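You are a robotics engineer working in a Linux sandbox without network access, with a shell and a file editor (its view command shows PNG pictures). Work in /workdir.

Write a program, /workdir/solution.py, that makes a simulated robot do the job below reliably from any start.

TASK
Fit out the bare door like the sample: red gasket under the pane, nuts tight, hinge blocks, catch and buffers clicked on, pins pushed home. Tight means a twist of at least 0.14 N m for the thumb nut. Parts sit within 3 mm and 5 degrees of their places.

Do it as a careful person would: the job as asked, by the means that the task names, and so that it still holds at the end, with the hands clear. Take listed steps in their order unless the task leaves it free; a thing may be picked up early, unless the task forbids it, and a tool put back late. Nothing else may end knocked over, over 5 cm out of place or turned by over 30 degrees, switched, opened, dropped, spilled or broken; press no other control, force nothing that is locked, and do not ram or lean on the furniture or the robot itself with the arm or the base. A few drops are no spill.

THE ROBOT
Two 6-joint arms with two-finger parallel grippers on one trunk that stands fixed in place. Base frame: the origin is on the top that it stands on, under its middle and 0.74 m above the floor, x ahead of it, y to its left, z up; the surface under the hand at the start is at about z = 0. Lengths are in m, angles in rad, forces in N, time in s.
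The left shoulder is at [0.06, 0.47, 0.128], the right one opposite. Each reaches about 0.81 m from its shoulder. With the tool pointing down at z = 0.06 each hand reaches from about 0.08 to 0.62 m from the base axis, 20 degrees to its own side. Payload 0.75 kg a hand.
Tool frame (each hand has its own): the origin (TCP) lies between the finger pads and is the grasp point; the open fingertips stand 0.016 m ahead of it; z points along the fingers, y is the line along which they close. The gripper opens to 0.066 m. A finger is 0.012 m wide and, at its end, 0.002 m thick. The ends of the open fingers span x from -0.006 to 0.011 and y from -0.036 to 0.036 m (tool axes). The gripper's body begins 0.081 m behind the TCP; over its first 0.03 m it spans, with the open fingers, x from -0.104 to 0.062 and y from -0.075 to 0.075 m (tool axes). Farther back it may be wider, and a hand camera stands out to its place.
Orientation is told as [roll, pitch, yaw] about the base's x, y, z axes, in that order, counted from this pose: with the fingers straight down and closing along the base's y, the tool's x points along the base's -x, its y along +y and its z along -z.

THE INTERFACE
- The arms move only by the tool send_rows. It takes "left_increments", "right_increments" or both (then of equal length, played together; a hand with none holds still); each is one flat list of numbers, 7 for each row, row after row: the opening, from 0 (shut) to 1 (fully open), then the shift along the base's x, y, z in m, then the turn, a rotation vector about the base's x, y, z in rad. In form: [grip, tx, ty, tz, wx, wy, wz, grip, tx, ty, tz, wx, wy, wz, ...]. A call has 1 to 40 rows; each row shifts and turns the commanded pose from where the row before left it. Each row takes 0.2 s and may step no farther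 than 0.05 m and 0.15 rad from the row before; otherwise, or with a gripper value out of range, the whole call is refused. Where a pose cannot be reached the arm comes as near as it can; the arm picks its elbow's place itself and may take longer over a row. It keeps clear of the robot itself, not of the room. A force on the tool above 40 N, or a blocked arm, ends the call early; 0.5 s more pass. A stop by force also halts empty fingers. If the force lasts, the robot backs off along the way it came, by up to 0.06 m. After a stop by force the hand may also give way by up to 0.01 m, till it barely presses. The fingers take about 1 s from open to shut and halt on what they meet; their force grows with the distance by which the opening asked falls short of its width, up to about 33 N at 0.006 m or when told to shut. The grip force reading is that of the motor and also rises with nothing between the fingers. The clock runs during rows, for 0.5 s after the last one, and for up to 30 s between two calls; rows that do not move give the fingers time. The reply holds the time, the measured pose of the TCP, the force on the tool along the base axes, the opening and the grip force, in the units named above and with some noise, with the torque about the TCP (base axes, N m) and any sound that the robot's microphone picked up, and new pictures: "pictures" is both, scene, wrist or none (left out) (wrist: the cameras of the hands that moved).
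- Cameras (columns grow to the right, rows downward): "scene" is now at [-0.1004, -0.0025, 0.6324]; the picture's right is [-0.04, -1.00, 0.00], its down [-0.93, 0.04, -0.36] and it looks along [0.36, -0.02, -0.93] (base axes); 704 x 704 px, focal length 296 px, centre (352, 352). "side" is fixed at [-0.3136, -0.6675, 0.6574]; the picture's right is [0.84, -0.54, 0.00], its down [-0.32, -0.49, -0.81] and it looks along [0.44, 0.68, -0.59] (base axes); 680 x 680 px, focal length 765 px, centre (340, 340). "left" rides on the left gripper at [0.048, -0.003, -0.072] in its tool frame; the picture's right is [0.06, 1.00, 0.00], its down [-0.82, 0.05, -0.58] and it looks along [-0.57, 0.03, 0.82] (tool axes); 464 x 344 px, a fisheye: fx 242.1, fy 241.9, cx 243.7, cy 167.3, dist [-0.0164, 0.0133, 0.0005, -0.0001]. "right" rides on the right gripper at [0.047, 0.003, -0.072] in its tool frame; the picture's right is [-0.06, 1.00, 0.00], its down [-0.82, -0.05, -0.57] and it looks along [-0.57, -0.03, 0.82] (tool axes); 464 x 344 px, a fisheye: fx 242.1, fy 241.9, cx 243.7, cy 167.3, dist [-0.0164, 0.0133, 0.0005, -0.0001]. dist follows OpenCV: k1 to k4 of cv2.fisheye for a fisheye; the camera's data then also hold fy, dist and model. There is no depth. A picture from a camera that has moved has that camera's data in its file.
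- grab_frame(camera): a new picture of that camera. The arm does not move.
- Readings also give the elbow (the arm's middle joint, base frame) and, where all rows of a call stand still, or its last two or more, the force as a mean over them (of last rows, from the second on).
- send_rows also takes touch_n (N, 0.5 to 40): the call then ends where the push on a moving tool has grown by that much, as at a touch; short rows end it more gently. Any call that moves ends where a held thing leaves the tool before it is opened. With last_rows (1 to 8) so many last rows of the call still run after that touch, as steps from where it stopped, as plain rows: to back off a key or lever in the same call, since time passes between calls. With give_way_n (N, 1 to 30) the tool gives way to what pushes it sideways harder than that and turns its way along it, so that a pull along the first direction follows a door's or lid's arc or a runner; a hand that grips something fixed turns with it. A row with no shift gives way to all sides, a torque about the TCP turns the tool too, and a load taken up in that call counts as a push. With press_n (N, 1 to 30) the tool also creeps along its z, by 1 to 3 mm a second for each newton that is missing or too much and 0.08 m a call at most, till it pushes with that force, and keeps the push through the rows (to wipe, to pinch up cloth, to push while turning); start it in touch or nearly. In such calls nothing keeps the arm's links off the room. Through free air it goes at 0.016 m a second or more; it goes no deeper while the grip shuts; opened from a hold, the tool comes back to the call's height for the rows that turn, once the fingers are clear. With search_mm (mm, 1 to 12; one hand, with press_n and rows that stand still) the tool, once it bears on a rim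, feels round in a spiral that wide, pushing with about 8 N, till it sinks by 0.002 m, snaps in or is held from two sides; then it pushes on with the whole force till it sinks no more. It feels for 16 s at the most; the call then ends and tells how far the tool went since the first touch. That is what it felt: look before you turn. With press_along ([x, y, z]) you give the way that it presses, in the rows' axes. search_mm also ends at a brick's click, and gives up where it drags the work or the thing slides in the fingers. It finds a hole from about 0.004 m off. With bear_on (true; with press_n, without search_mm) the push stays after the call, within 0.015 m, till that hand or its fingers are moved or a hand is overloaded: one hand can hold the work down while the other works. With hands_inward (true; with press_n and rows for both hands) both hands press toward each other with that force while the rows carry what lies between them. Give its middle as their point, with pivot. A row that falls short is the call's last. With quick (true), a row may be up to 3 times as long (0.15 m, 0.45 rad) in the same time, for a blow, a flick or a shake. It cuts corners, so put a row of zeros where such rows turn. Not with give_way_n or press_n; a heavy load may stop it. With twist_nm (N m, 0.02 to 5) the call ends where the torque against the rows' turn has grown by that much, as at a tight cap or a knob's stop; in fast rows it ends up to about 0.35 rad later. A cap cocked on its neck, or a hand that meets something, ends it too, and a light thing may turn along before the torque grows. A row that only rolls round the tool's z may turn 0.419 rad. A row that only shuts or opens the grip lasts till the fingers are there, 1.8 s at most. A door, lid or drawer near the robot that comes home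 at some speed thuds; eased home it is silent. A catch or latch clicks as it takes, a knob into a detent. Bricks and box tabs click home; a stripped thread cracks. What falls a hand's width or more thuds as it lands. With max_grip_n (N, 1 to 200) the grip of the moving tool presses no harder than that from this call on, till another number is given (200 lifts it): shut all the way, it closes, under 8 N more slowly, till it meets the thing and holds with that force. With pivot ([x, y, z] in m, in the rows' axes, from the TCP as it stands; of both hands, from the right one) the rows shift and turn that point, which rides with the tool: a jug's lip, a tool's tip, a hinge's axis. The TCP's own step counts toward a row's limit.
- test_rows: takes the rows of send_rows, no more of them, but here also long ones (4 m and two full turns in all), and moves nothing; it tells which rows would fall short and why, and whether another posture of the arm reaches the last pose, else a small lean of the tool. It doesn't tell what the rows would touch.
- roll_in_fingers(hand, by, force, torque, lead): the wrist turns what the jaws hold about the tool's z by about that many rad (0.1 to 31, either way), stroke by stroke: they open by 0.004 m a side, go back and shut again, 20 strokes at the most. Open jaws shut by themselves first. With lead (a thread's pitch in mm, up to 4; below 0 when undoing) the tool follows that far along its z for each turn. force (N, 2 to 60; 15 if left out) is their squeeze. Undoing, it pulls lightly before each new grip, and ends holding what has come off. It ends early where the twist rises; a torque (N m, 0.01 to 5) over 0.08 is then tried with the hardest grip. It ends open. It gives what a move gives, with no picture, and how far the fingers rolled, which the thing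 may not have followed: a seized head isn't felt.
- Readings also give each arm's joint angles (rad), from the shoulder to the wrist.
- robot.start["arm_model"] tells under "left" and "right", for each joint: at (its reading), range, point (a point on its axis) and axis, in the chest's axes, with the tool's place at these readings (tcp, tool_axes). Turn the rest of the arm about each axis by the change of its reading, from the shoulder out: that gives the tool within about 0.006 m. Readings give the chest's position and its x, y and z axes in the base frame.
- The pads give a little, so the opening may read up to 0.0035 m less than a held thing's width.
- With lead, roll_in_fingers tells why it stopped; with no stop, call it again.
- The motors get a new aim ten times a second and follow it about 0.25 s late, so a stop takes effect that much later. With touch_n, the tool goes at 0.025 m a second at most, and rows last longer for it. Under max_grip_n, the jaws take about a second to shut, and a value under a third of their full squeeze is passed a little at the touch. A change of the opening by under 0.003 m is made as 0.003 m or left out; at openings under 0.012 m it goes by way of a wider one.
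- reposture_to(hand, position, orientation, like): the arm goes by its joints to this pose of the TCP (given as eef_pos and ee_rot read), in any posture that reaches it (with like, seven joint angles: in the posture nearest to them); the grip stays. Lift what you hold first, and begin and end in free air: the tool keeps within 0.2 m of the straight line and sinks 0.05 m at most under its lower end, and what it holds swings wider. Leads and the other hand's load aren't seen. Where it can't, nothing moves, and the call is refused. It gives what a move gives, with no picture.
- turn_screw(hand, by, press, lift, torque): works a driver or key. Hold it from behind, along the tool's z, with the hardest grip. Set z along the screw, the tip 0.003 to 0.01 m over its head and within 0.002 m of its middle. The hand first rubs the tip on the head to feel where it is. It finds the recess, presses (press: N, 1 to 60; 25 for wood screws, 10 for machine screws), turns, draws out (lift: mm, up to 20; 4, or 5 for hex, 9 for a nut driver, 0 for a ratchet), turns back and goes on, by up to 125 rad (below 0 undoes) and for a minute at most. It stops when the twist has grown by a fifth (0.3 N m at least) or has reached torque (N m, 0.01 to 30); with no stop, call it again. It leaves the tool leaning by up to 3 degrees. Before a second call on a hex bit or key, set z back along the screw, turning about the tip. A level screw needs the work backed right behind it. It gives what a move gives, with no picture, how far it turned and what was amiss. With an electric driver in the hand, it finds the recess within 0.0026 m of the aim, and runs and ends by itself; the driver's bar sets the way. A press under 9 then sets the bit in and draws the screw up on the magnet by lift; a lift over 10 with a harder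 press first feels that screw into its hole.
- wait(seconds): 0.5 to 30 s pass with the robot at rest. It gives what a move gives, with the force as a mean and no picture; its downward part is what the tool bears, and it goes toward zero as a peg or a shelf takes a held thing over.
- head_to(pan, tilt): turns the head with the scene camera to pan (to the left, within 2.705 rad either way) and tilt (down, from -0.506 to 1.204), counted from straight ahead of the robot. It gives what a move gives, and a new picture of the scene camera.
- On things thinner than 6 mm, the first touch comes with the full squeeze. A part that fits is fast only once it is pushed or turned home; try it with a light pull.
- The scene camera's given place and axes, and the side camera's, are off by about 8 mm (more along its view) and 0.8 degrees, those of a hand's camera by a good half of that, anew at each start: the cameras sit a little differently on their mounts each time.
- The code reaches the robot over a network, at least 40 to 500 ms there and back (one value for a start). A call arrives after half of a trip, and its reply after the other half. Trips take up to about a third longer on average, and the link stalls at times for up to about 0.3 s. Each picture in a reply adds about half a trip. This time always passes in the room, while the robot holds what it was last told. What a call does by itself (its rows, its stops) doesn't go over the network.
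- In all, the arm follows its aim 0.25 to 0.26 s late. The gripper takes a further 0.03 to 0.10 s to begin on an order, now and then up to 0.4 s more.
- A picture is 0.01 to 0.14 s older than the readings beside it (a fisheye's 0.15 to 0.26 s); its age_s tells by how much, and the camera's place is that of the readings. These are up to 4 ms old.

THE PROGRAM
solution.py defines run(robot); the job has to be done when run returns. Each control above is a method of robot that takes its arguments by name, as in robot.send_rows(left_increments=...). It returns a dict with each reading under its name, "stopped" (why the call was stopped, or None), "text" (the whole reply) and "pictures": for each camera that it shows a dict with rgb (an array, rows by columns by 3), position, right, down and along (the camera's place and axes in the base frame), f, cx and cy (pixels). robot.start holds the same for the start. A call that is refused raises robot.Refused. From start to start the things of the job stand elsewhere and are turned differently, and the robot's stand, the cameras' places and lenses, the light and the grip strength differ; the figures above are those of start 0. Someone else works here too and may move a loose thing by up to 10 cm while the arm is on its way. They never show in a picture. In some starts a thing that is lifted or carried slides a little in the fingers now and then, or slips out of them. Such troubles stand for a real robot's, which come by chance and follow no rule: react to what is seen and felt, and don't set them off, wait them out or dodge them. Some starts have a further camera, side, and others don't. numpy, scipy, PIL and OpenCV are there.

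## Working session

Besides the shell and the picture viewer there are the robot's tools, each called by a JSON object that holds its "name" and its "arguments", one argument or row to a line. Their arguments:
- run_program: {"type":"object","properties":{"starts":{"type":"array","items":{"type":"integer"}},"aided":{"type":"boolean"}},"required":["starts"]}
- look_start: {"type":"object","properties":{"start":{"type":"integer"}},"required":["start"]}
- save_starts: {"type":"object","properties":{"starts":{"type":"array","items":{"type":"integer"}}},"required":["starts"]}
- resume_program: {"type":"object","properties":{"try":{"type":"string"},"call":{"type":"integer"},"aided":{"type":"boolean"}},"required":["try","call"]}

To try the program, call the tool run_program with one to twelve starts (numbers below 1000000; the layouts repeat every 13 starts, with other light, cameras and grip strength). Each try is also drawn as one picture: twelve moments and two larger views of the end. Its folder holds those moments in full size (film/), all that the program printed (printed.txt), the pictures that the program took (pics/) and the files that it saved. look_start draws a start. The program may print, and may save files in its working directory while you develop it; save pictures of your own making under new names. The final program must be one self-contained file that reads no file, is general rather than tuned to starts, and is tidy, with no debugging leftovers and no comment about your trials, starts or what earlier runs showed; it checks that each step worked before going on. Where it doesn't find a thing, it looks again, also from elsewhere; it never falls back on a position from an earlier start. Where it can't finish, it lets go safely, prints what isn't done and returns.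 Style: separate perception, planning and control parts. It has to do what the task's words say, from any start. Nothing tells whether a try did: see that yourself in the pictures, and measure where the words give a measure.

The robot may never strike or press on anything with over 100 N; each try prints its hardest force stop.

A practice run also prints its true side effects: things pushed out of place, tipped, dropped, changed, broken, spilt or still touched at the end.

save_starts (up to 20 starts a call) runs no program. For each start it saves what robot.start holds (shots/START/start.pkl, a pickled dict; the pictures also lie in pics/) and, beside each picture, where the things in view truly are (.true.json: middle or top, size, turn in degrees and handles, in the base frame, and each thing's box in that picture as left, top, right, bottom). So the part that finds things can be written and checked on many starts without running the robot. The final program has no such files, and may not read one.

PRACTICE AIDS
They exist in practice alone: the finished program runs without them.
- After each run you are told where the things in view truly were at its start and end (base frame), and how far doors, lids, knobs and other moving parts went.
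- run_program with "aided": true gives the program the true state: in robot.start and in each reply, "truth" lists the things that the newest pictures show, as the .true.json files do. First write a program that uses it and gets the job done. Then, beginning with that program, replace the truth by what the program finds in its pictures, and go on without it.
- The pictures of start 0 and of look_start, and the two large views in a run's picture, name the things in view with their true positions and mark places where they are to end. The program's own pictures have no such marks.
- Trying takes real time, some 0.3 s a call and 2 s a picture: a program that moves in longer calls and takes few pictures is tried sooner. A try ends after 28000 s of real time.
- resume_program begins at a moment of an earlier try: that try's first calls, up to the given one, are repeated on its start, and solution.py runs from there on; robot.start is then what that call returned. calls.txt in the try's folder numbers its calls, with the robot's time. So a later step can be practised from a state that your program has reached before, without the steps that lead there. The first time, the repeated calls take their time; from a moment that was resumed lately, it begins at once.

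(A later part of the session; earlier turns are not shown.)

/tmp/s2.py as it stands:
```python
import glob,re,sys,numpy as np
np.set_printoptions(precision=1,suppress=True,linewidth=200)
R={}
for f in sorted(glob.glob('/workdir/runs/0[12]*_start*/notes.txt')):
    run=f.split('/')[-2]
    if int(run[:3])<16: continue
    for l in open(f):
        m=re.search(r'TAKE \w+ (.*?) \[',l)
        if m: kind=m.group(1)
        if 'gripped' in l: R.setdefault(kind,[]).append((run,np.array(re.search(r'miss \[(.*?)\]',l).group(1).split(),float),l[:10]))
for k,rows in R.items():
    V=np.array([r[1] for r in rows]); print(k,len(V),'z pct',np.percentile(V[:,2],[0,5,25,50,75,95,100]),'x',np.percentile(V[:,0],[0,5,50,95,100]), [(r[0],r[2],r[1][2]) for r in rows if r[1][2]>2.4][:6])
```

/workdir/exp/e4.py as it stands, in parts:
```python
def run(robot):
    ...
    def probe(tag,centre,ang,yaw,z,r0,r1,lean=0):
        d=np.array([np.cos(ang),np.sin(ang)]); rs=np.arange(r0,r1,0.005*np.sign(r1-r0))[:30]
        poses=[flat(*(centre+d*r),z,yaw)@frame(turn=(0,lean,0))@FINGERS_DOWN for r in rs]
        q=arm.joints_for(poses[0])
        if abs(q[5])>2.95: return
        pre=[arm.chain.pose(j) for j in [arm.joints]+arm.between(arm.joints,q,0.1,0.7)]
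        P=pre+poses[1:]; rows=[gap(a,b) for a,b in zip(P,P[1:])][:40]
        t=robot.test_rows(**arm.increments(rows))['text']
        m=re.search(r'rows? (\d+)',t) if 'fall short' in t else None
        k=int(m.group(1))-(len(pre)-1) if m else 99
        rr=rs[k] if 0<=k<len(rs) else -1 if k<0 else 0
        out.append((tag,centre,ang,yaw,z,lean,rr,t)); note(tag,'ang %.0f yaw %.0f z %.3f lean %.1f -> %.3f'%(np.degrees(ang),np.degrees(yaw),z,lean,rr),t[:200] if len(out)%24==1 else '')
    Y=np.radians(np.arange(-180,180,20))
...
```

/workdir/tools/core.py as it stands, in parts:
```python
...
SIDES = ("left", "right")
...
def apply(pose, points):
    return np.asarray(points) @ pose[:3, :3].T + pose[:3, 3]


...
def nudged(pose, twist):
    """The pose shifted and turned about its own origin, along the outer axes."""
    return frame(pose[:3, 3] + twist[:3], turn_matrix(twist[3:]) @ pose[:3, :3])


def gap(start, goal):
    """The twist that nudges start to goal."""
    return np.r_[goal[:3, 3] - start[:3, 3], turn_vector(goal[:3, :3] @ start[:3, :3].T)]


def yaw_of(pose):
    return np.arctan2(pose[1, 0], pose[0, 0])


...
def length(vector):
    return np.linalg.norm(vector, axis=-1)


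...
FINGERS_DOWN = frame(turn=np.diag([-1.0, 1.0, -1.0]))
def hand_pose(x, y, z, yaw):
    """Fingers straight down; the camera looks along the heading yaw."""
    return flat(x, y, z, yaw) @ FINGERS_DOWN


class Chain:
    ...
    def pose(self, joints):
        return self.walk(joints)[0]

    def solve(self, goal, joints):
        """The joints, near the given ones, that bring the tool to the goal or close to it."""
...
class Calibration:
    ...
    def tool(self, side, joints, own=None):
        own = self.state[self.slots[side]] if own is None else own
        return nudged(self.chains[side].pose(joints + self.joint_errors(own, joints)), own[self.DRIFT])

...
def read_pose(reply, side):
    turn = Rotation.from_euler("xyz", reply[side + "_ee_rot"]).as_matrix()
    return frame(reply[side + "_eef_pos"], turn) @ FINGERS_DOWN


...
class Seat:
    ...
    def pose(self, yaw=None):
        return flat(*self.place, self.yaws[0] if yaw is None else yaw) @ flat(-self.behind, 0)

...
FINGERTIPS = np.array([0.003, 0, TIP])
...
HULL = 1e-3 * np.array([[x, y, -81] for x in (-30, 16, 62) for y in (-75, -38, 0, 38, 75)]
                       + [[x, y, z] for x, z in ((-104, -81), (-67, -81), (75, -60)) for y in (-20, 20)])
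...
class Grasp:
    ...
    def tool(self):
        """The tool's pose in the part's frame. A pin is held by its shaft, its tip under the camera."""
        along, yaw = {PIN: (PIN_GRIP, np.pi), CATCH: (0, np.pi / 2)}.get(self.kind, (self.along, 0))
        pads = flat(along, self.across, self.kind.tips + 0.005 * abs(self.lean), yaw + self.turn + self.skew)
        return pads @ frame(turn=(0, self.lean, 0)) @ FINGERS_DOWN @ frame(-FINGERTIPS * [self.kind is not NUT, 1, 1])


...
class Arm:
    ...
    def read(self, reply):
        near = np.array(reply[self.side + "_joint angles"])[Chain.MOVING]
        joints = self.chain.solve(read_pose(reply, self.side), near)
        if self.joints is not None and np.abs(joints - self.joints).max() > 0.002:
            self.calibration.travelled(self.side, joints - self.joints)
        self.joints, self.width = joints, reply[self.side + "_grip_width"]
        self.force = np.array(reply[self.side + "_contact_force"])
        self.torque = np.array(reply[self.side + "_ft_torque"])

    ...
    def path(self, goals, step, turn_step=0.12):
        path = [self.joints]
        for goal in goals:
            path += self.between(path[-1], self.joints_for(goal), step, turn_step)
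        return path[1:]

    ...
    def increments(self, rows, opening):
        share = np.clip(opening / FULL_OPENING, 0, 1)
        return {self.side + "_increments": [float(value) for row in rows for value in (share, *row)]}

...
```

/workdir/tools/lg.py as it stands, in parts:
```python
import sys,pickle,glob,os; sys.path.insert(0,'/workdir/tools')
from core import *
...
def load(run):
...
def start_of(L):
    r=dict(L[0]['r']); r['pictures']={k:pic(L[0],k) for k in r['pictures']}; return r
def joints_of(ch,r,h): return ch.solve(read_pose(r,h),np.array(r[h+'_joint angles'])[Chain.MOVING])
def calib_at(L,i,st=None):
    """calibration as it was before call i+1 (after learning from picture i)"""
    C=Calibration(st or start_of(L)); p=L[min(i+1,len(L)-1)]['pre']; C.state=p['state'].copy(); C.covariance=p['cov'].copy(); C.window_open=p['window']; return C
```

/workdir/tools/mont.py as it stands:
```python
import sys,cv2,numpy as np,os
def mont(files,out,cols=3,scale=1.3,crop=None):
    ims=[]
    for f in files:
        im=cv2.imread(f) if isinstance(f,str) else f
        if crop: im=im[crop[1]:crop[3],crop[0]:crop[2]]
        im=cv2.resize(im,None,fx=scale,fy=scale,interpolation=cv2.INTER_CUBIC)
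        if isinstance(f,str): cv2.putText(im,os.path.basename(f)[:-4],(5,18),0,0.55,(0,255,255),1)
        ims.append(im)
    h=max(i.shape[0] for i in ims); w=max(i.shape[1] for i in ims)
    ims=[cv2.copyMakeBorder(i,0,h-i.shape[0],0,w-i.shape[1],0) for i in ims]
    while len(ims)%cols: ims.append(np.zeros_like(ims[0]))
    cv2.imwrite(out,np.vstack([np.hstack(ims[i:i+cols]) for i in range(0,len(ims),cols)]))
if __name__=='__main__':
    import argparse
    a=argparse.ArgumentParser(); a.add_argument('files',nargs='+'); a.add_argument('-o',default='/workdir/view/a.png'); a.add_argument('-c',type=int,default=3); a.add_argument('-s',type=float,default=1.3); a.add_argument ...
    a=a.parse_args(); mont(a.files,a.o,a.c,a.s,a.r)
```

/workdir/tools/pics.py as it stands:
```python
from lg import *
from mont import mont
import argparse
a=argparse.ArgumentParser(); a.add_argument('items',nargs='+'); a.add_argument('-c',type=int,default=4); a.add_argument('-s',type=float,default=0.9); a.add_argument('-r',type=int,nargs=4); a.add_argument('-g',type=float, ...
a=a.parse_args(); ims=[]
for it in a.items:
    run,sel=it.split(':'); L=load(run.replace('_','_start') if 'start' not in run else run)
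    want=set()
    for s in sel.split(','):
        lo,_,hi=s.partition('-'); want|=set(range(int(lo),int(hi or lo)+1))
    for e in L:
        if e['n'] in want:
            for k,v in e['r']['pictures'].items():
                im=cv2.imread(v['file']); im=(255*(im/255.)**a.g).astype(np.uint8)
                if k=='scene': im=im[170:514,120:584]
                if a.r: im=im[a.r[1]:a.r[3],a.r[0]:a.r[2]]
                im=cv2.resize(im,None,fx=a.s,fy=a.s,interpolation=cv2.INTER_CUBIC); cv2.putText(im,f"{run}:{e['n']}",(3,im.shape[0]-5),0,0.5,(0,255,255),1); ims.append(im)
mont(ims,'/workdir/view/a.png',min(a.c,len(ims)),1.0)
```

View /workdir/view/a.png

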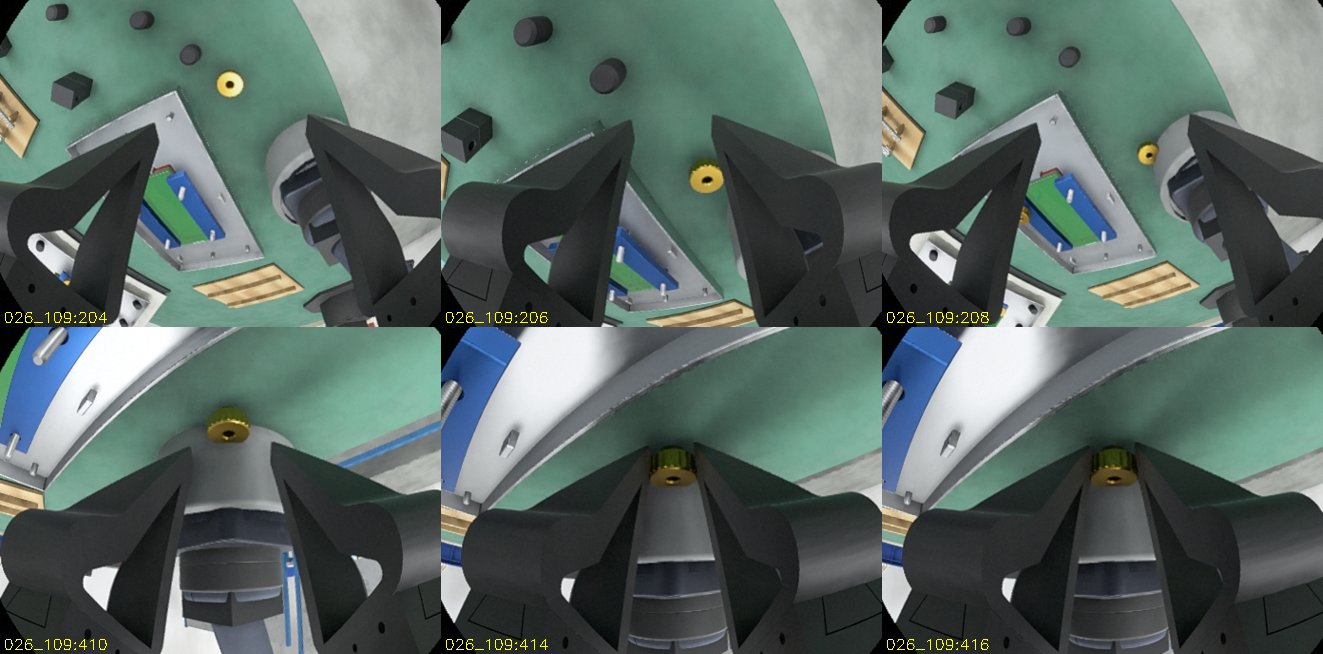

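```bash
cd /workdir && for s in 107 108 110; do echo == $s; grep -n -B7 -A3 "passed its limit" runs/026_start$s/notes.txt | cut -c1-230; done
```

```text
== 107
97-[128 243s]   door ok sur 1 share 0.92 12/23 55/55 61/61 [ 0.2 -0.3  0.0 -0.9 -0.3 -2.8]
98-[128 243s]   held | sur 1 share 0.58 [-0.0  0.1 -0.0 -0.8  3.7  1.4] | sur 1 share 0.71 [ 3.0 -0.0 -3.1 -2.2 41.0 -1.1] w 19.2
99-[129 244s]   lower [-0.7 -0.7 18.7] F [-0.5 -0.1  2.6]
100-[130 247s]   lower [  0.3   1.0  12.0] F [ 0.7 -0.1  1.8]
101-[131 249s]   lower [ 0.2 -0.3  5.6] F [-0.3  0.0  2.9]
102-[132 251s]   lower [ 1.4  2.0  4.5] F [-5.8  4.6 23.5]
103-[133 253s]   lower [ 1.6  2.2  4.1] F [-9.7 12.0 31.3]
104:[134 254s]   > send_rows STOP:stopped in row 1 (left hand): the force on the tool passed its limit at 44 N (the readings are from after the stop); the commanded pose is now the measured one stopped in row 1 (left hand): the fo
105-[135 258s] TAKE left glazing bar [ 180.7   93.4   12.0]
106-[139 267s]   tilt sur 2 share 0.99 148/148 28/28 147/148 27/28 | sur 1 share 0.99 148/148 28/28 147/148 27/28 [  3.8   1.0  -2.1 -67.8  -9.3  16.0]
107-[139 267s]   locate glazing bar green sur 2 share 0.99 147/148 28/28 147/148 27/28 [ 0.9 -3.4 -0.0  0.0  0.0 16.9]
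== 108
235-[315 558s]   locate thumb nut mat sur 0 share 1.00 8/8 9/9 2/2 5/5 9/9 8/8 8/8 [-0.1  0.2  0.0  0.0  0.0  0.0]
236-[316 558s]   grasp turn 60 lean 0.0 at 0 0 crowd 0.00 1
237-[317 561s]   locate thumb nut mat sur 0 share 1.00 8/8 9/9 1/1 3/3 7/7 8/8 10/10 [ 0.8  0.4  0.0  0.0  0.0  0.0]
238-[320 565s]   pinch w 18.9
239-[320 565s]   gripped w 18.9 miss [-0.0  0.5  0.6 -3.0 -1.0  3.9] F [ 0.8 -1.0  4.8]
240-[321 566s]   held | sur 0 share 1.00 [ 0.1  0.1 -0.3 -0.1 -0.2 -0.0] | sur 0 share 1.00 [ 1.3  0.2 -2.0 -0.0 -0.1 -0.0] w 18.9
241-[322 566s] PLACE right thumb nut at (-36, 31) mm on the door
242:[324 569s]   > send_rows STOP:stopped in row 9 (right hand): the force on the tool passed its limit at 41 N (the readings are from after the stop) (hand on the robot's body); the commanded pose is now the measured one stopped 
243:[324 569s] TROUBLE the right hand was stopped: stopped in row 9 (right hand): the force on the tool passed its limit at 41 N (the readings are from after the stop) (hand on the robot's body); the commanded pose is now the meas
244-[325 570s]   held | NONE  | NONE  w 18.9
245-[326 570s] PLACE right thumb nut at (-36, 31) mm on the door
246-[328 574s]   door ok sur 0 share 0.99 24/24 79/80 53/53 [ 0.5 -0.0 -0.0  0.9  0.4 -0.5]
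== 110
69-[81 156s]   locate glazing bar mat NONE [ 0.0  0.0  0.0  0.0  0.0  0.0]
70-[83 158s]   tilt sur 0 share 1.08 70/50 11/11 28/28 104/109 | sur 0 share 1.03 70/59 11/11 28/28 105/110 [  2.9   1.4  -3.5  26.3 -26.3  -4.1]
71-[83 158s]   locate glazing bar mat sur 0 share 1.09 70/48 11/11 28/28 104/109 [ 0.0  0.9  0.0  0.0  0.0  2.0]
72-[92 158s]   grasp turn 180 lean 0.6 at 0 0 crowd 0.00 1
73-[93 167s]   > send_rows  left hand out of reach, approached as far as the arm can: row 34 (row 34: the arm would meet the robot's body; short by 0.011 m and 0.0 rad)
74-[93 167s]   tilt sur 1 share 1.00 84/83 28/28 110/111 | sur 0 share 1.00 84/84 28/28 112/113 [  0.0  -0.4  -1.9   8.8 -31.0  -3.5]
75-[93 167s]   locate glazing bar mat sur 1 share 1.00 84/83 28/28 110/111 [ 0.5  0.5  0.0  0.0  0.0 -5.1]
76:[100 175s]   > send_rows STOP:stopped in row 1 (left hand): the force on the tool passed its limit at 40 N (the readings are from after the stop); the commanded pose is now the measured one stopped in row 1 (left hand): the for
77-[100 175s]   pinch w 18.9
78-[100 175s]   gripped w 18.9 miss [-4.1  0.3 -1.5 -7.7  8.9 15.6] F [ 0.1 -0.8  4.0]
79-[101 177s]   held | sur 36 share 0.64 [  0.0   0.5   0.3  -1.4 118.6   3.2] | sur 7 share 1.00 [ -5.6  -0.2  -3.5  -8.5 294.1 -20.3] w 18.9
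--
92-[117 199s]   SEATED sur 2 share 0.98 156/159 27/28 159/159 24/28 [ 0.8  0.3 -0.3 26.1 27.9 -0.4]
93-[117 199s] TAKE left glazing bar [   4.4  199.6    0.0]
94-[121 207s]   tilt sur 3 share 1.00 145/145 147/147 28/28 | sur 0 share 1.00 144/144 146/146 28/28 [ 0.9  0.2 -0.6 19.6 59.5  0.2]
95-[121 207s]   locate glazing bar mat sur 1 share 1.00 146/146 147/147 28/28 [-0.0  0.2  0.0  0.0  0.0  1.5]
96-[122 207s]   grasp turn 180 lean 0.0 at 0 0 crowd 0.00 1
97-[123 209s]   tilt sur 7 share 1.00 145/145 148/148 28/28 | sur 0 share 1.00 145/145 147/147 28/28 [ -0.4   0.4  -1.8 -15.3  25.2  -2.4]
98-[123 209s]   locate glazing bar mat sur 7 share 0.99 146/146 0/3 148/148 28/28 [-0.5 -0.3  0.0  0.0  0.0 -2.2]
99:[128 215s]   > send_rows STOP:stopped in row 2 (left hand): the force on the tool passed its limit at 40 N (the readings are from after the stop); the commanded pose is now the measured one stopped in row 2 (left hand): the for
100:[128 215s] TROUBLE the left hand was stopped: stopped in row 2 (left hand): the force on the tool passed its limit at 40 N (the readings are from after the stop); the commanded pose is now the measured one
101-[129 217s] TAKE left glazing bar [   4.4  199.6    0.0]
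102-[131 218s]   tilt sur 6 share 1.00 148/148 50/50 148/148 28/28 | sur 1 share 0.99 148/148 46/50 148/148 28/28 [  0.6   0.2  -2.8  21.2 101.2  -8.5]
103-[131 218s]   locate glazing bar mat sur 2 share 1.00 148/148 50/50 148/148 28/28 [ 0.2  0.7  0.0  0.0  0.0 -7.1]
```

```bash
cd /workdir && sed -n 84,98p runs/026_start107/notes.txt | cut -c1-200; sed -n 62,70p runs/026_start110/notes.txt | cut -c1-200; sed -n 79,92p runs/026_start110/notes.txt | cut -c1-200; cat > /tmp/rd.py <<'EOF'
import sys; sys.path.insert(0,'/workdir/tools')
from lg import *
run,side,a,b=sys.argv[1].replace('_','_start'),sys.argv[2],int(sys.argv[3]),int(sys.argv[4])
L=load(run); st=start_of(L)
for k in range(a,b+1):
    r=L[k]['r']
    if side+'_eef_pos' not in r: continue
    C=calib_at(L,k,st); T=C.tool(side,joints_of(C.chains[side],r,side))
    kw=L[k]['kw']; n=len(kw.get(side+'_increments',[]))//7
    print(k,n,'tips',apply(T,FINGERTIPS)*1e3,'read',np.array(r[side+'_eef_pos'])*1e3,'z-axis',T[:2,2]*1e3,'yaw %.0f'%np.degrees(yaw_of(T@FINGERS_DOWN)),'F',np.array(r[side+'_contact_force']),'w %.1f'%(1e3*r[side+'_grip_width']),str(r['stopped'])[:30])
EOF
./py /tmp/rd.py 026_110 left 92 101; ./py /tmp/rd.py 026_110 left 123 129;  ./py /tmp/rd.py 026_108 right 317 328; ./py tools/pics.py 026_107:120,128,139 026_110:93,101,123 026_108:317,321,325 -s 0.95 -c 3
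```

```text
[94 203s]   locate glazing bar mat NONE [ 0.0  0.0  0.0  0.0  0.0  0.0]
[96 206s]   tilt sur 0 share 0.97 49/49 11/11 28/28 82/87 | sur 0 share 0.97 49/49 11/11 28/28 82/87 [  2.1   0.1  -1.0  -3.9 -30.2   3.9]
[96 206s]   locate glazing bar mat sur 0 share 0.97 49/49 11/11 28/28 82/87 [ 0.5  1.2  0.0  0.0  0.0  5.4]
[119 206s]   grasp turn 180 lean 0.3 at -42 0 crowd 0.00 1
[120 224s]   tilt sur 0 share 0.99 58/58 28/28 87/89 | sur 0 share 0.99 59/59 28/28 87/89 [ -0.9   0.4   0.0 -10.1 -17.3   0.0]
[120 224s]   locate glazing bar mat sur 0 share 0.99 58/58 28/28 87/89 [-0.6 -0.6  0.0  0.0  0.0 -1.3]
[123 229s]   pinch w 19.2
[123 229s]   gripped w 19.2 miss [ 0.5 -1.1 -0.0 -6.5 -4.4  6.5] F [-0.7 -3.2  1.8]
[124 231s]   held | sur 5 share 0.52 [-1.4  0.0 -2.0 -5.3 15.5  5.1] | sur 28 share 1.00 [ -9.3  -0.9 -16.2  -4.6 519.8 -22.6] w 19.2
[124 231s]   SLID
[124 231s] PLACE left glazing bar at (-0, -4) mm on the door
[127 240s]   door ok sur 2 share 0.96 19/25 70/70 73/73 [ 0.3 -0.2  0.2 -1.6 -1.1 -5.8]
[127 240s]   held | sur 1 share 0.53 [-0.0  0.2 -0.1 -1.5  0.1  1.4] | sur 1 share 0.67 [ 3.7  0.1 -3.8 -0.9 23.5 -0.3] w 19.2
[128 243s]   door ok sur 1 share 0.92 12/23 55/55 61/61 [ 0.2 -0.3  0.0 -0.9 -0.3 -2.8]
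[128 243s]   held | sur 1 share 0.58 [-0.0  0.1 -0.0 -0.8  3.7  1.4] | sur 1 share 0.71 [ 3.0 -0.0 -3.1 -2.2 41.0 -1.1] w 19.2
[77 150s]   door ok sur 1 share 0.99 69/69 55/56 68/68 [-0.3 -0.4  0.1  1.4 -1.7 -1.5]
[77 150s]   SEATED sur 0 share 0.95 63/63 57/65 30/30 [ 0.5 -0.0 -0.6  5.8 -4.9 -2.9]
[77 150s] TAKE left glazing bar [ 153.6  273.1    0.0]
[79 154s]   tilt sur 1 share 1.00 148/148 28/28 148/148 28/28 | sur 0 share 1.00 148/148 28/28 148/148 28/28 [-1.1  0.1  2.9 21.3  8.3 -0.9]
[79 154s]   locate glazing bar mat sur 1 share 1.00 148/148 28/28 148/148 28/28 [-0.4 -0.3  0.0  0.0  0.0 -0.6]
[80 154s]   grasp turn 0 lean 0.0 at 0 0 crowd 0.00 1
[81 156s]   tilt NONE | NONE 
[81 156s]   locate glazing bar mat NONE [ 0.0  0.0  0.0  0.0  0.0  0.0]
[83 158s]   tilt sur 0 share 1.08 70/50 11/11 28/28 104/109 | sur 0 share 1.03 70/59 11/11 28/28 105/110 [  2.9   1.4  -3.5  26.3 -26.3  -4.1]
[101 177s]   held | sur 36 share 0.64 [  0.0   0.5   0.3  -1.4 118.6   3.2] | sur 7 share 1.00 [ -5.6  -0.2  -3.5  -8.5 294.1 -20.3] w 18.9
[101 177s]   SLID
[103 177s] PLACE left glazing bar at (0, 31) mm on the door
[106 185s]   door ok sur 2 share 0.96 69/69 23/32 63/63 72/72 [ 0.9  0.2  0.5  3.2  1.2  1.8]
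[106 185s]   held | sur 18 share 0.84 [ 0.8 -0.0 -1.0 -0.4  4.5 14.7] | sur 4 share 0.83 [ 1.1 -0.0 -2.6 -1.8 -0.5 15.7] w 18.9
[107 187s]   door ok sur 3 share 1.00 69/69 53/53 60/60 [-0.0  0.5 -0.5 -2.6 -0.4  2.2]
[107 187s]   held | sur 2 share 0.79 [ 0.0  0.0 -0.5 -1.3  2.3  1.7] | sur 0 share 0.80 [ 0.1 -0.0 -1.2 -1.2  0.4  2.2] w 18.9
[111 191s]     dip 5.6: 1.23 [-0.3  0.3 -2.3] F [-1.1  0.6  1.6]
[111 191s]   enter [ 0.0  0.0] at [-0.2 -0.4 14.2] tilt [ 3.8  3.9  4.6] F [-1.1  0.6  1.6]
[112 193s]   lower [ 0.1 -0.4  8.1] F [-0.7  2.0  2.2]
[113 194s]   lower [-0.0 -0.6  1.2] F [ 0.7  2.5  2.5]
[114 195s]   lower [ 0.3 -0.2 -0.1] F [-1.2  7.8  6.6]
[117 199s]   door ok sur 1 share 0.99 17/18 38/38 66/67 85/85 [ 1.2  0.5  0.0  1.1  1.9 -0.6]
[117 199s]   SEATED sur 2 share 0.98 156/159 27/28 159/159 24/28 [ 0.8  0.3 -0.3 26.1 27.9 -0.4]
93 36 tips [ 113.2  349.6   32.4] read [  95.6  342.3   42.6] z-axis [  95.8  487.4] yaw -100 F [-0.8 -1.4  1.9] w 34.0 None
94 4 tips [ 113.8  357.1    6.4] read [  96.7  350.0   17.0] z-axis [  96.8  500.0] yaw -100 F [ 0.4 -1.4  1.6] w 34.0 None
95 4 tips [ 113.3  358.5    3.3] read [  96.2  351.2   13.9] z-axis [  93.4  509.2] yaw -100 F [-1.2 -1.6 10.3] w 34.0 None
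96 2 tips [ 113.4  358.5    3.3] read [  96.3  351.2   13.8] z-axis [  94.8  514.3] yaw -100 F [-2.4 -0.4 19.1] w 33.8 None
97 2 tips [ 113.4  358.5    3.3] read [  96.3  351.2   13.8] z-axis [  94.8  514.3] yaw -100 F [-1.1  0.3 18.5] w 33.8 None
98 2 tips [ 113.5  358.5    3.2] read [  96.4  351.2   13.7] z-axis [  94.9  515.1] yaw -100 F [-1.8  0.1 22.1] w 33.5 None
99 2 tips [ 113.6  358.5    3.1] read [  96.4  351.2   13.6] z-axis [  96.1  516.6] yaw -100 F [-1.8  2.0 32.9] w 33.5 None
100 1 tips [ 117.4  357.7    3.7] read [ 100.0  350.7   13.9] z-axis [ 108.8  519.3] yaw -101 F [ 0.1 -0.8  4.0] w 18.9 stopped in row 1 (left hand): 
101 7 tips [ 107.3  313.3   72.8] read [  90.2  306.2   82.8] z-axis [ 113.4  509.9] yaw -101 F [ 0.6  3.5 -0.2] w 18.9 None
123 5 tips [   4.3  200.9   22.7] read [ -1.2 200.6  39.6] z-axis [  8.6  18.9] yaw -94 F [ 1.1 -0.7  1.7] w 34.0 None
124 3 tips [   4.6  197.7    4.6] read [   0.9  197.4   22.1] z-axis [ -6.6 -12.0] yaw -94 F [-1.1 -0.5  1.4] w 34.0 None
125 4 tips [   4.9  199.2    1.4] read [   1.1  198.6   18.9] z-axis [-5.6  1.0] yaw -94 F [-0.2  5.6 13.2] w 33.8 None
126 3 tips [   5.0  199.1    1.4] read [   1.1  198.5   18.9] z-axis [-5.4  2.5] yaw -94 F [  1.7  10.3  21.3] w 34.0 None
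127 2 tips [   4.8  199.1    1.3] read [   1.0  198.4   18.9] z-axis [-9.5  2.7] yaw -94 F [  3.3  14.3  27.7] w 34.3 None
128 2 tips [   4.9  199.2    1.5] read [   1.1  198.4   19.1] z-axis [-9.4  3.8] yaw -94 F [ 0.6 -0.9  2.5] w 34.0 stopped in row 2 (left hand): 
129 7 tips [   5.4  196.3   97.6] read [ -2.3 197.0 115.0] z-axis [-13.3 -20.2] yaw -94 F [-1.0  0.1 -3.2] w 34.0 None
317 7 tips [  13.0 -108.7   29.8] read [  14.0 -110.7   40.2] z-axis [ 4.1 -2.0] yaw 60 F [ 0.2  0.3  2.4] w 33.9 None
318 3 tips [  12.1 -110.0   10.0] read [  13.2 -112.5   20.3] z-axis [-2.2  7.1] yaw 60 F [-0.6  0.0  2.3] w 33.9 None
319 3 tips [  12.5 -110.9    5.8] read [  13.6 -113.4   16.1] z-axis [-1.7  1.3] yaw 60 F [ 0.2  1.0  0.9] w 33.9 None
320 1 tips [  12.5 -111.1    5.4] read [  13.6 -113.6   15.7] z-axis [-1.0  3.0] yaw 60 F [ 0.8 -1.0  4.8] w 18.9 None
321 6 tips [  11.5 -111.0   68.7] read [  12.7 -112.5   79.2] z-axis [-2.8  1.1] yaw 60 F [ 0.1  0.0 -3.5] w 18.9 None
324 19 tips [ 59.2 -68.0  65.1] read [ 59.5 -68.9  75.2] z-axis [  4.1 -39.3] yaw 60 F [ 1.5  5.6 -0.5] w 18.9 stopped in row 9 (right hand):
325 4 tips [ 53.7 -70.9  89.2] read [ 54.1 -71.4  99.4] z-axis [  6.3 -37.8] yaw 61 F [ 0.1  1.3 -3.3] w 18.9 None
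328 16 tips [ 189.0   69.2   64.4] read [ 187.9   67.7   73.1] z-axis [-3.6 -3.3] yaw 51 F [ -2.7 -10.9  -1.7] w 18.9 None
```

View /workdir/view/a.png

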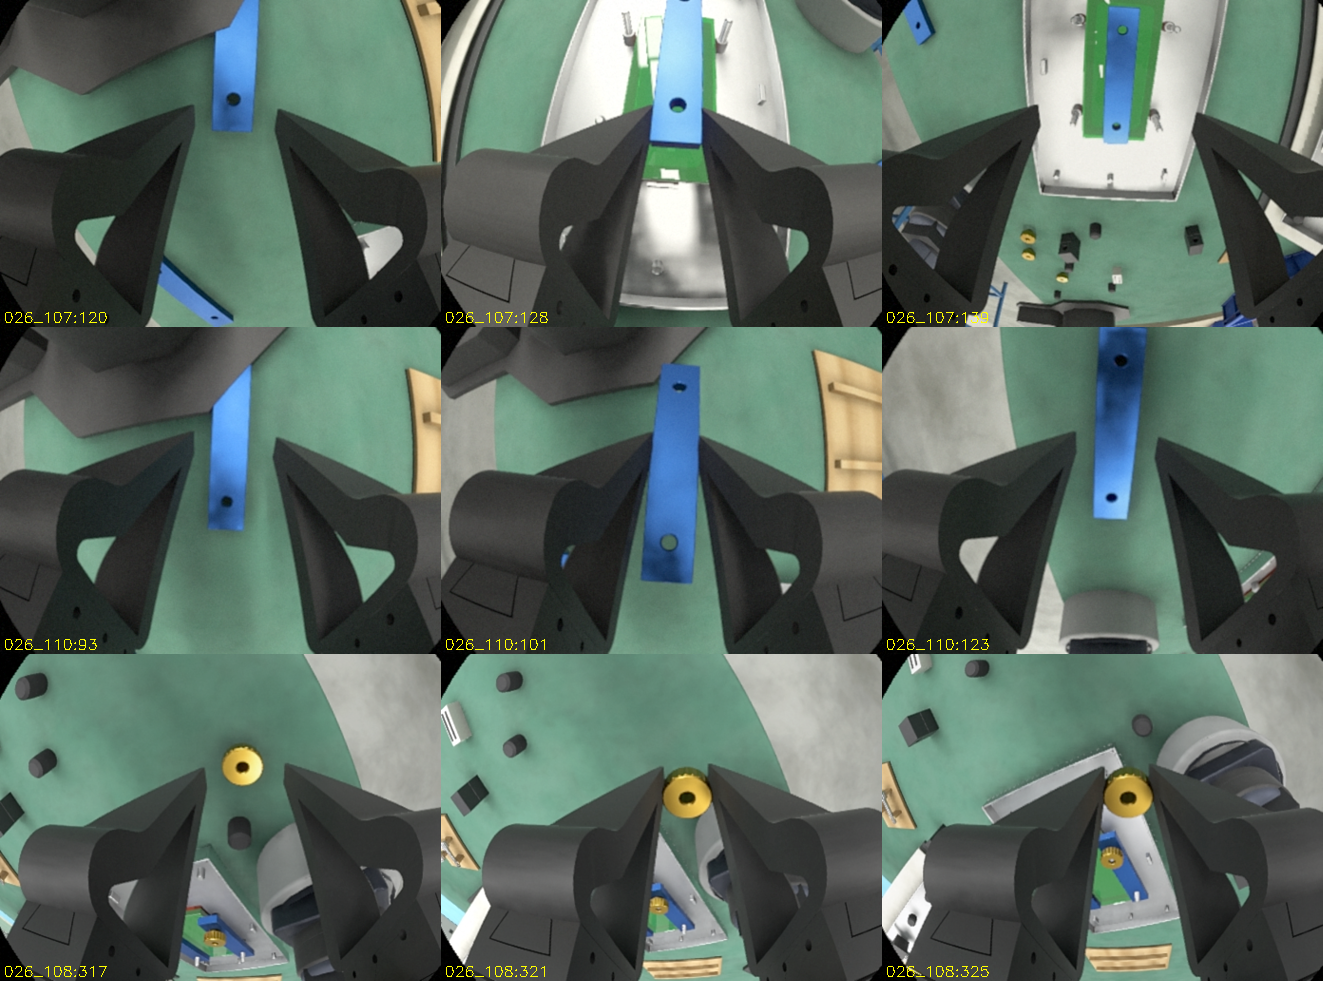

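```bash
cd /workdir && cat > /tmp/m1.py <<'EOF'
import sys; sys.path.insert(0,'/workdir/tools')
from lg import *
room=lambda T: length(apply(T,HULL)[:,:2]).min()
for d in sorted(glob.glob('/workdir/runs/0%s_start*'%sys.argv[1])):
    run=d.split('/')[-1]; L=load(run); last=L[0]['r']; out=[]
    for e in L[1:]:
        r=e['r']
        if e['name']!='send_rows': continue
        for side in SIDES:
            inc=e['kw'].get(side+'_increments')
            if not inc: continue
            T=read_pose(last,side); R=[room(T)]
            for row in np.reshape(inc,(-1,7)):
                T=nudged(T,row[1:]); R.append(room(T))
            if min(R)<0.04 and min(R)<min(R[0],R[-1])-0.003: out.append('%d:%.0f>%.0f>%.0f%s'%(e['n'],R[0]*1e3,min(R)*1e3,R[-1]*1e3,'!' if r['stopped'] else ''))
            elif min(R)<0.033: out.append('%d:%.0f%s'%(e['n'],min(R)*1e3,'!' if r['stopped'] else ''))
        last=r
    print(run,*out[:24])
EOF
./py /tmp/m1.py 26;  ./py /tmp/m1.py 16
```

```text
026_start100 521:116>14>45 539:20 540:19 541:18 542:18 543:14 546:17>14>88 868:16 895:20
026_start101 337:72>37>66 386:66>36>67 459:20 460:16 461:16 462:16 463:16 464:12 467:15 482:62>37>63!
026_start102 427:128>7>81 436:80>12>69 441:67>39>73 447:78>38>65 457:79>40>65 467:78>38>64 475:78>38>64 483:78>39>64 491:78>39>65 512:57>35>71 539:36>31>152 638:62>27>30 639:31 640:32 641:33 642:33 643:28 644:32 645:33 646:33 647:32 648:33 652:31 653:33
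026_start103 337:57>34>90 603:29 605:28 612:48>6>114 914:81>39>80 922:75>24>127 1017:43>39>60
026_start104 335:104>6>47 348:38>11>164 557:33
026_start105 276:72>33>63 585:36>33>55 814:152>22>35 815:26 816:30 817:30 818:30 819:30 820:30 821:29 822:30 823:31 824:31 825:31 826:32 831:27 832:30 833:30 834:30 835:31 836:31 837:31 838:31 840:32
026_start106 624:73>28>67 628:63>37>65 629:65>34>68 637:71>38>66 657:72>40>67 664:73>40>68 691:70>39>66! 712:65>39>72 734:33 735:31 736:30 737:30 738:30 739:29 740:29 758:32 759:29 760:28 761:27 762:27 763:31 764:31 766:31 930:12
026_start107 266:136>24>70 275:72>7>85 366:46>38>223 367:22 368:22 369:21 370:22 371:17 374:21 478:40>15>107
026_start108 222:94>38>84 231:79>14>56 235:57>22>43 236:42>17>36 245:40>15>44 248:45>14>41 251:40>14>42 255:43>16>41 259:40>14>43 263:43>15>41 267:40>14>42 271:43>15>41 275:40>15>43 279:43>16>41 283:39>14>42 287:42>14>39 292:39>15>41! 315:40>11>48 324:42>7>116! 325:5 328:6 618:206>11>48 628:50>12>160 660:18
026_start109 29:31 108:163>29>61 204:115>38>51 226:17! 231:70>33>38 253:20! 258:72>31>39 284:18! 289:71>33>40 313:22! 318:72>32>39 352:15! 357:70>32>45 381:16! 386:70>33>40 410:18 411:18 412:18 413:18 414:18 416:18 418:18 420:18 422:18
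026_start110 160:102>17>143 314:105>38>46 456:32 1020:202>31>79 1040:19 1041:22 1042:21 1043:22 1044:23 1045:23 1046:23 1047:23 1049:24 1096:52>15>87
026_start111 445:29 468:32 522:82>8>112 674:300>34>37 689:43>18>184
016_start41 393:198>19>71 398:66>35>68 404:70>37>66 408:65>38>69 413:71>37>65 417:66>39>70 423:69>37>64 427:66>39>70 431:70>36>65 435:65>39>70 438:68>36>64 442:65>38>69 445:68>36>64 449:66>38>68 453:69>36>64! 558:45>14>22 579:16 580:13 581:15 582:16 583:15 584:13 587:15>2>157
016_start42 317:107>4>23 321:24 322:26 323:25 324:27 325:23 330:26 519:52>16>52 680:33 710:41>36>42 713:47>14>123 1146:184>37>74
016_start43 127:58>27>109 198:105>31>57 207:56>7>43 211:42>22>47 212:48>18>40 219:44>16>47 223:47>17>45 226:44>16>47 230:48>17>45 233:45>16>48 237:48>17>45 240:44>16>47 244:47>17>45 248:44>16>46 252:48>18>45 256:44>17>47 260:49>18>46 264:45>16>47! 277:44>5>42 286:54>4>134 589:206>9>43 599:49>16>158 635:19 636:25
016_start44 231:114>35>45 233:45>34>55 240:54>27>58 245:53>25>55 251:57>25>33 261:57>27>34 268:58>27>34 276:57>25>34 285:58>28>33 294:60>28>36 301:59>27>36! 313:45>31>141 476:70>39>60 483:63>34>59 490:64>36>60 499:64>36>60 507:64>35>60 514:64>36>61 522:64>37>61 529:64>36>61! 627:54>21>32 632:32 633:32 636:33
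016_start45 133:104>17>143 578:96>35>103 857:202>35>87 896:29 897:29 898:30 899:30 900:30 901:31 902:30 903:30 904:29 906:32 952:54>17>103
016_start46 156:14 180:16 184:43>39>63 187:63>34>82
016_start47 216:72>37>66 366:166>6>37 376:30 377:24 378:26 379:26 380:25 385:25 555:75>32>217 591:12 592:17 593:20 594:20 595:20 596:16 597:21 598:21 599:21 600:21 601:21 602:19 604:20>15>103 612:97>23>94 671:178>35>83
016_start48 211:154>25>29 215:29 216:31 217:30 218:31 219:29 222:30>26>89 392:145>29>136 401:139>11>88 656:595>16>19 668:14 669:16 670:17 671:18 672:14 674:19>10>90 675:15 677:17>10>89
016_start49 378:54>38>114 731:61>6>38 732:32 733:32 734:32 735:32 736:32 737:32 738:32 739:30 741:32
016_start50 271:84>18>142 351:78>33>78 429:179>34>132 519:144>34>55 579:79>40>64 587:79>39>64! 696:28 697:31 698:28 699:31 700:31 701:31 702:31 703:29 704:30
016_start51 416:59>18>35 418:34>28>48 424:45>10>90 427:40>7>87 947:108>25>79 956:73>26>69 1019:9 1027:9 1028:14 1029:14 1030:17 1031:17 1032:17 1033:16 1035:18
016_start53 266:116>35>58 341:77>25>91 349:91>37>100 503:33 777:22 778:25 779:24 780:25 781:26 782:26 783:26 784:23 786:28
```

```bash
cd /workdir && sed -i "s/if 'gripped' in l: R/if '  gripped' in l and 'miss' in l: R/" /tmp/s2.py && ./py /tmp/s2.py; ./py /tmp/rd.py 026_103 left 64 69; ./py - <<'EOF'
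import sys; sys.path.insert(0,'/workdir/tools')
from lg import *
L=load('026_start107'); st=start_of(L); C=calib_at(L,573,st); ch=C.chains['right']
for r in (0.54,0.555,0.565,0.575,0.585,0.595):
    for z in (0.03,0.085):
        g=hand_pose(0.06+r*0.2,-0.47+r*0.98,z,1.3)
        j=ch.solve(g,np.array([1.3,0.2,1.5,0,1.4,0])); print(r,z,np.round(j,2).tolist(),'%.1f'%(length(gap(ch.pose(j),g)[:3])*1e3))
print(ch.limits.round(2).tolist())
EOF
```

```text
gasket 99 z pct [-2.3 -0.1  0.5  1.1  1.7  3.1  3.6] x [-3.1 -0.7  0.7  1.8  2.5] [('016_start41', '[50 103s] ', np.float64(3.4)), ('016_start44', '[51 111s] ', np.float64(2.8)), ('017_start41', '[50 102s] ', np.float64(3.1)), ('017_start48', '[50 109s] ', np.float64(3.4)), ('017_start51', '[50 115s] ', np.float64(3.4)), ('018_start50', '[50 120s] ', np.float64(3.6))]
pane 97 z pct [-1.3 -0.4  0.4  1.   1.5  2.8  4.4] x [-1.3 -0.5  0.8  2.2  4.8] [('016_start41', '[69 132s] ', np.float64(2.7)), ('016_start50', '[68 155s] ', np.float64(4.3)), ('020_start46', '[109 176s]', np.float64(3.1)), ('021_start70', '[68 136s] ', np.float64(4.0)), ('021_start74', '[72 143s] ', np.float64(4.4)), ('026_start103', '[68 146s] ', np.float64(3.6))]
glazing bar 157 z pct [-3.6 -0.9  0.2  0.6  1.1  2.1  2.7] x [-4.9 -2.3 -0.2  1.8  4.5] [('020_start41', '[240 349s]', np.float64(2.6)), ('021_start75', '[108 186s]', np.float64(2.7))]
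thumb nut 117 z pct [-2.4 -0.3  0.5  1.   1.5  2.4  4.2] x [-2.5 -1.1  0.1  1.4  4.7] [('016_start42', '[324 522s]', np.float64(3.0)), ('016_start45', '[595 980s]', np.float64(3.5)), ('016_start53', '[365 646s]', np.float64(3.1)), ('026_start102', '[342 659s]', np.float64(4.2)), ('026_start103', '[492 864s]', np.float64(2.9)), ('026_start108', '[468 778s]', np.float64(3.7))]
hinge block 157 z pct [-0.6 -0.2  0.5  1.1  1.7  2.4  3.4] x [-2.1 -0.6  0.4  1.7  2.6] [('016_start46', '[606 1087s', np.float64(3.1)), ('016_start49', '[636 1120s', np.float64(2.7)), ('016_start50', '[642 1306s', np.float64(3.4)), ('021_start67', '[166 301s]', np.float64(2.8)), ('026_start103', '[754 1334s', np.float64(3.4)), ('026_start105', '[705 1095s', np.float64(2.6))]
catch 31 z pct [-0.5 -0.3  0.6  1.   1.4  2.2  2.5] x [-1.3 -0.9  0.6  1.6  2.2] [('016_start45', '[779 1306s', np.float64(2.5))]
buffer 125 z pct [-0.8  0.1  0.7  1.2  1.8  2.5  3.6] x [-1.7 -0.9  0.4  1.4  2. ] [('016_start48', '[692 1270s', np.float64(3.2)), ('016_start53', '[830 1376s', np.float64(2.9)), ('026_start100', '[918 1812s', np.float64(2.5)), ('026_start106', '[951 1775s', np.float64(2.8)), ('026_start108', '[792 1246s', np.float64(2.5)), ('026_start110', '[1054 1554', np.float64(2.5))]
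hinge pin 183 z pct [-2.  -1.4  0.2  0.7  1.4  2.3  3.7] x [-7.4 -1.7  0.3  2.4  6.6] [('016_start47', '[729 1298s', np.float64(3.0)), ('017_start50', '[462 841s]', np.float64(2.5)), ('017_start50', '[483 874s]', np.float64(3.7)), ('017_start53', '[313 511s]', np.float64(2.6)), ('021_start45', '[298 510s]', np.float64(2.8)), ('021_start73', '[206 406s]', np.float64(2.8))]
64 4 tips [ 339.6  359.1   37.1] read [ 342.1  359.1   53.0] z-axis [-10.3   3.6] yaw -67 F [ 1.5 -1.6  3.5] w 66.1 None
65 3 tips [ 340.7  357.5   22.0] read [ 342.9  357.3   37.8] z-axis [ 3.7 -2.1] yaw -67 F [ 0.8  0.0  2.1] w 66.1 None
66 2 tips [ 340.3  357.8   22.9] read [ 342.2  357.6   38.7] z-axis [20.2 -8.8] yaw -67 F [ 4.3 -2.3 -0.9] w 66.1 None
67 4 tips [ 337.6  358.5   13.1] read [ 339.8  358.2   28.9] z-axis [-0.1 -2.0] yaw -67 F [ 1.4 -0.1  3.7] w 66.1 None
68 1 tips [ 336.6  359.1   12.2] read [ 338.9  358.8   28.0] z-axis [-7.6  2.3] yaw -67 F [-0.4  0.5  1.6] w 50.7 None
69 6 tips [ 338.4  358.1   71.5] read [ 340.9  358.6   87.5] z-axis [ 4.9 -1.6] yaw -67 F [-0.2 -0.8 -3.9] w 50.7 None
0.54 0.03 [1.37, 0.76, 1.06, 0.0, 1.32, 0.07] 0.0
0.54 0.085 [1.37, 0.72, 0.96, 0.0, 1.47, 0.07] 0.0
0.555 0.03 [1.37, 0.83, 0.94, 0.0, 1.38, 0.07] 0.0
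0.555 0.085 [1.37, 0.79, 0.82, 0.0, 1.53, 0.07] 0.0
0.565 0.03 [1.37, 0.88, 0.84, 0.0, 1.42, 0.07] 0.0
0.565 0.085 [1.37, 0.85, 0.7, 0.0, 1.59, 0.07] 0.0
0.575 0.03 [1.37, 0.93, 0.73, 0.0, 1.48, 0.07] 0.0
0.575 0.085 [1.37, 0.93, 0.55, 0.0, 1.66, 0.07] 0.0
0.585 0.03 [1.37, 1.01, 0.59, 0.0, 1.54, 0.07] 0.0
0.585 0.085 [1.37, 1.08, 0.3, 0.0, 1.8, 0.07] 14.5
0.595 0.03 [1.37, 1.13, 0.36, 0.0, 1.66, 0.07] 0.0
0.595 0.085 [1.37, 1.29, 0.3, 0.0, 2.05, 0.07] 141.1
[[-3.02, -1.79, 0.06, -3.02, -1.8, -3.02], [3.02, 1.19, 3.08, 3.02, 2.17, 3.02]]
```

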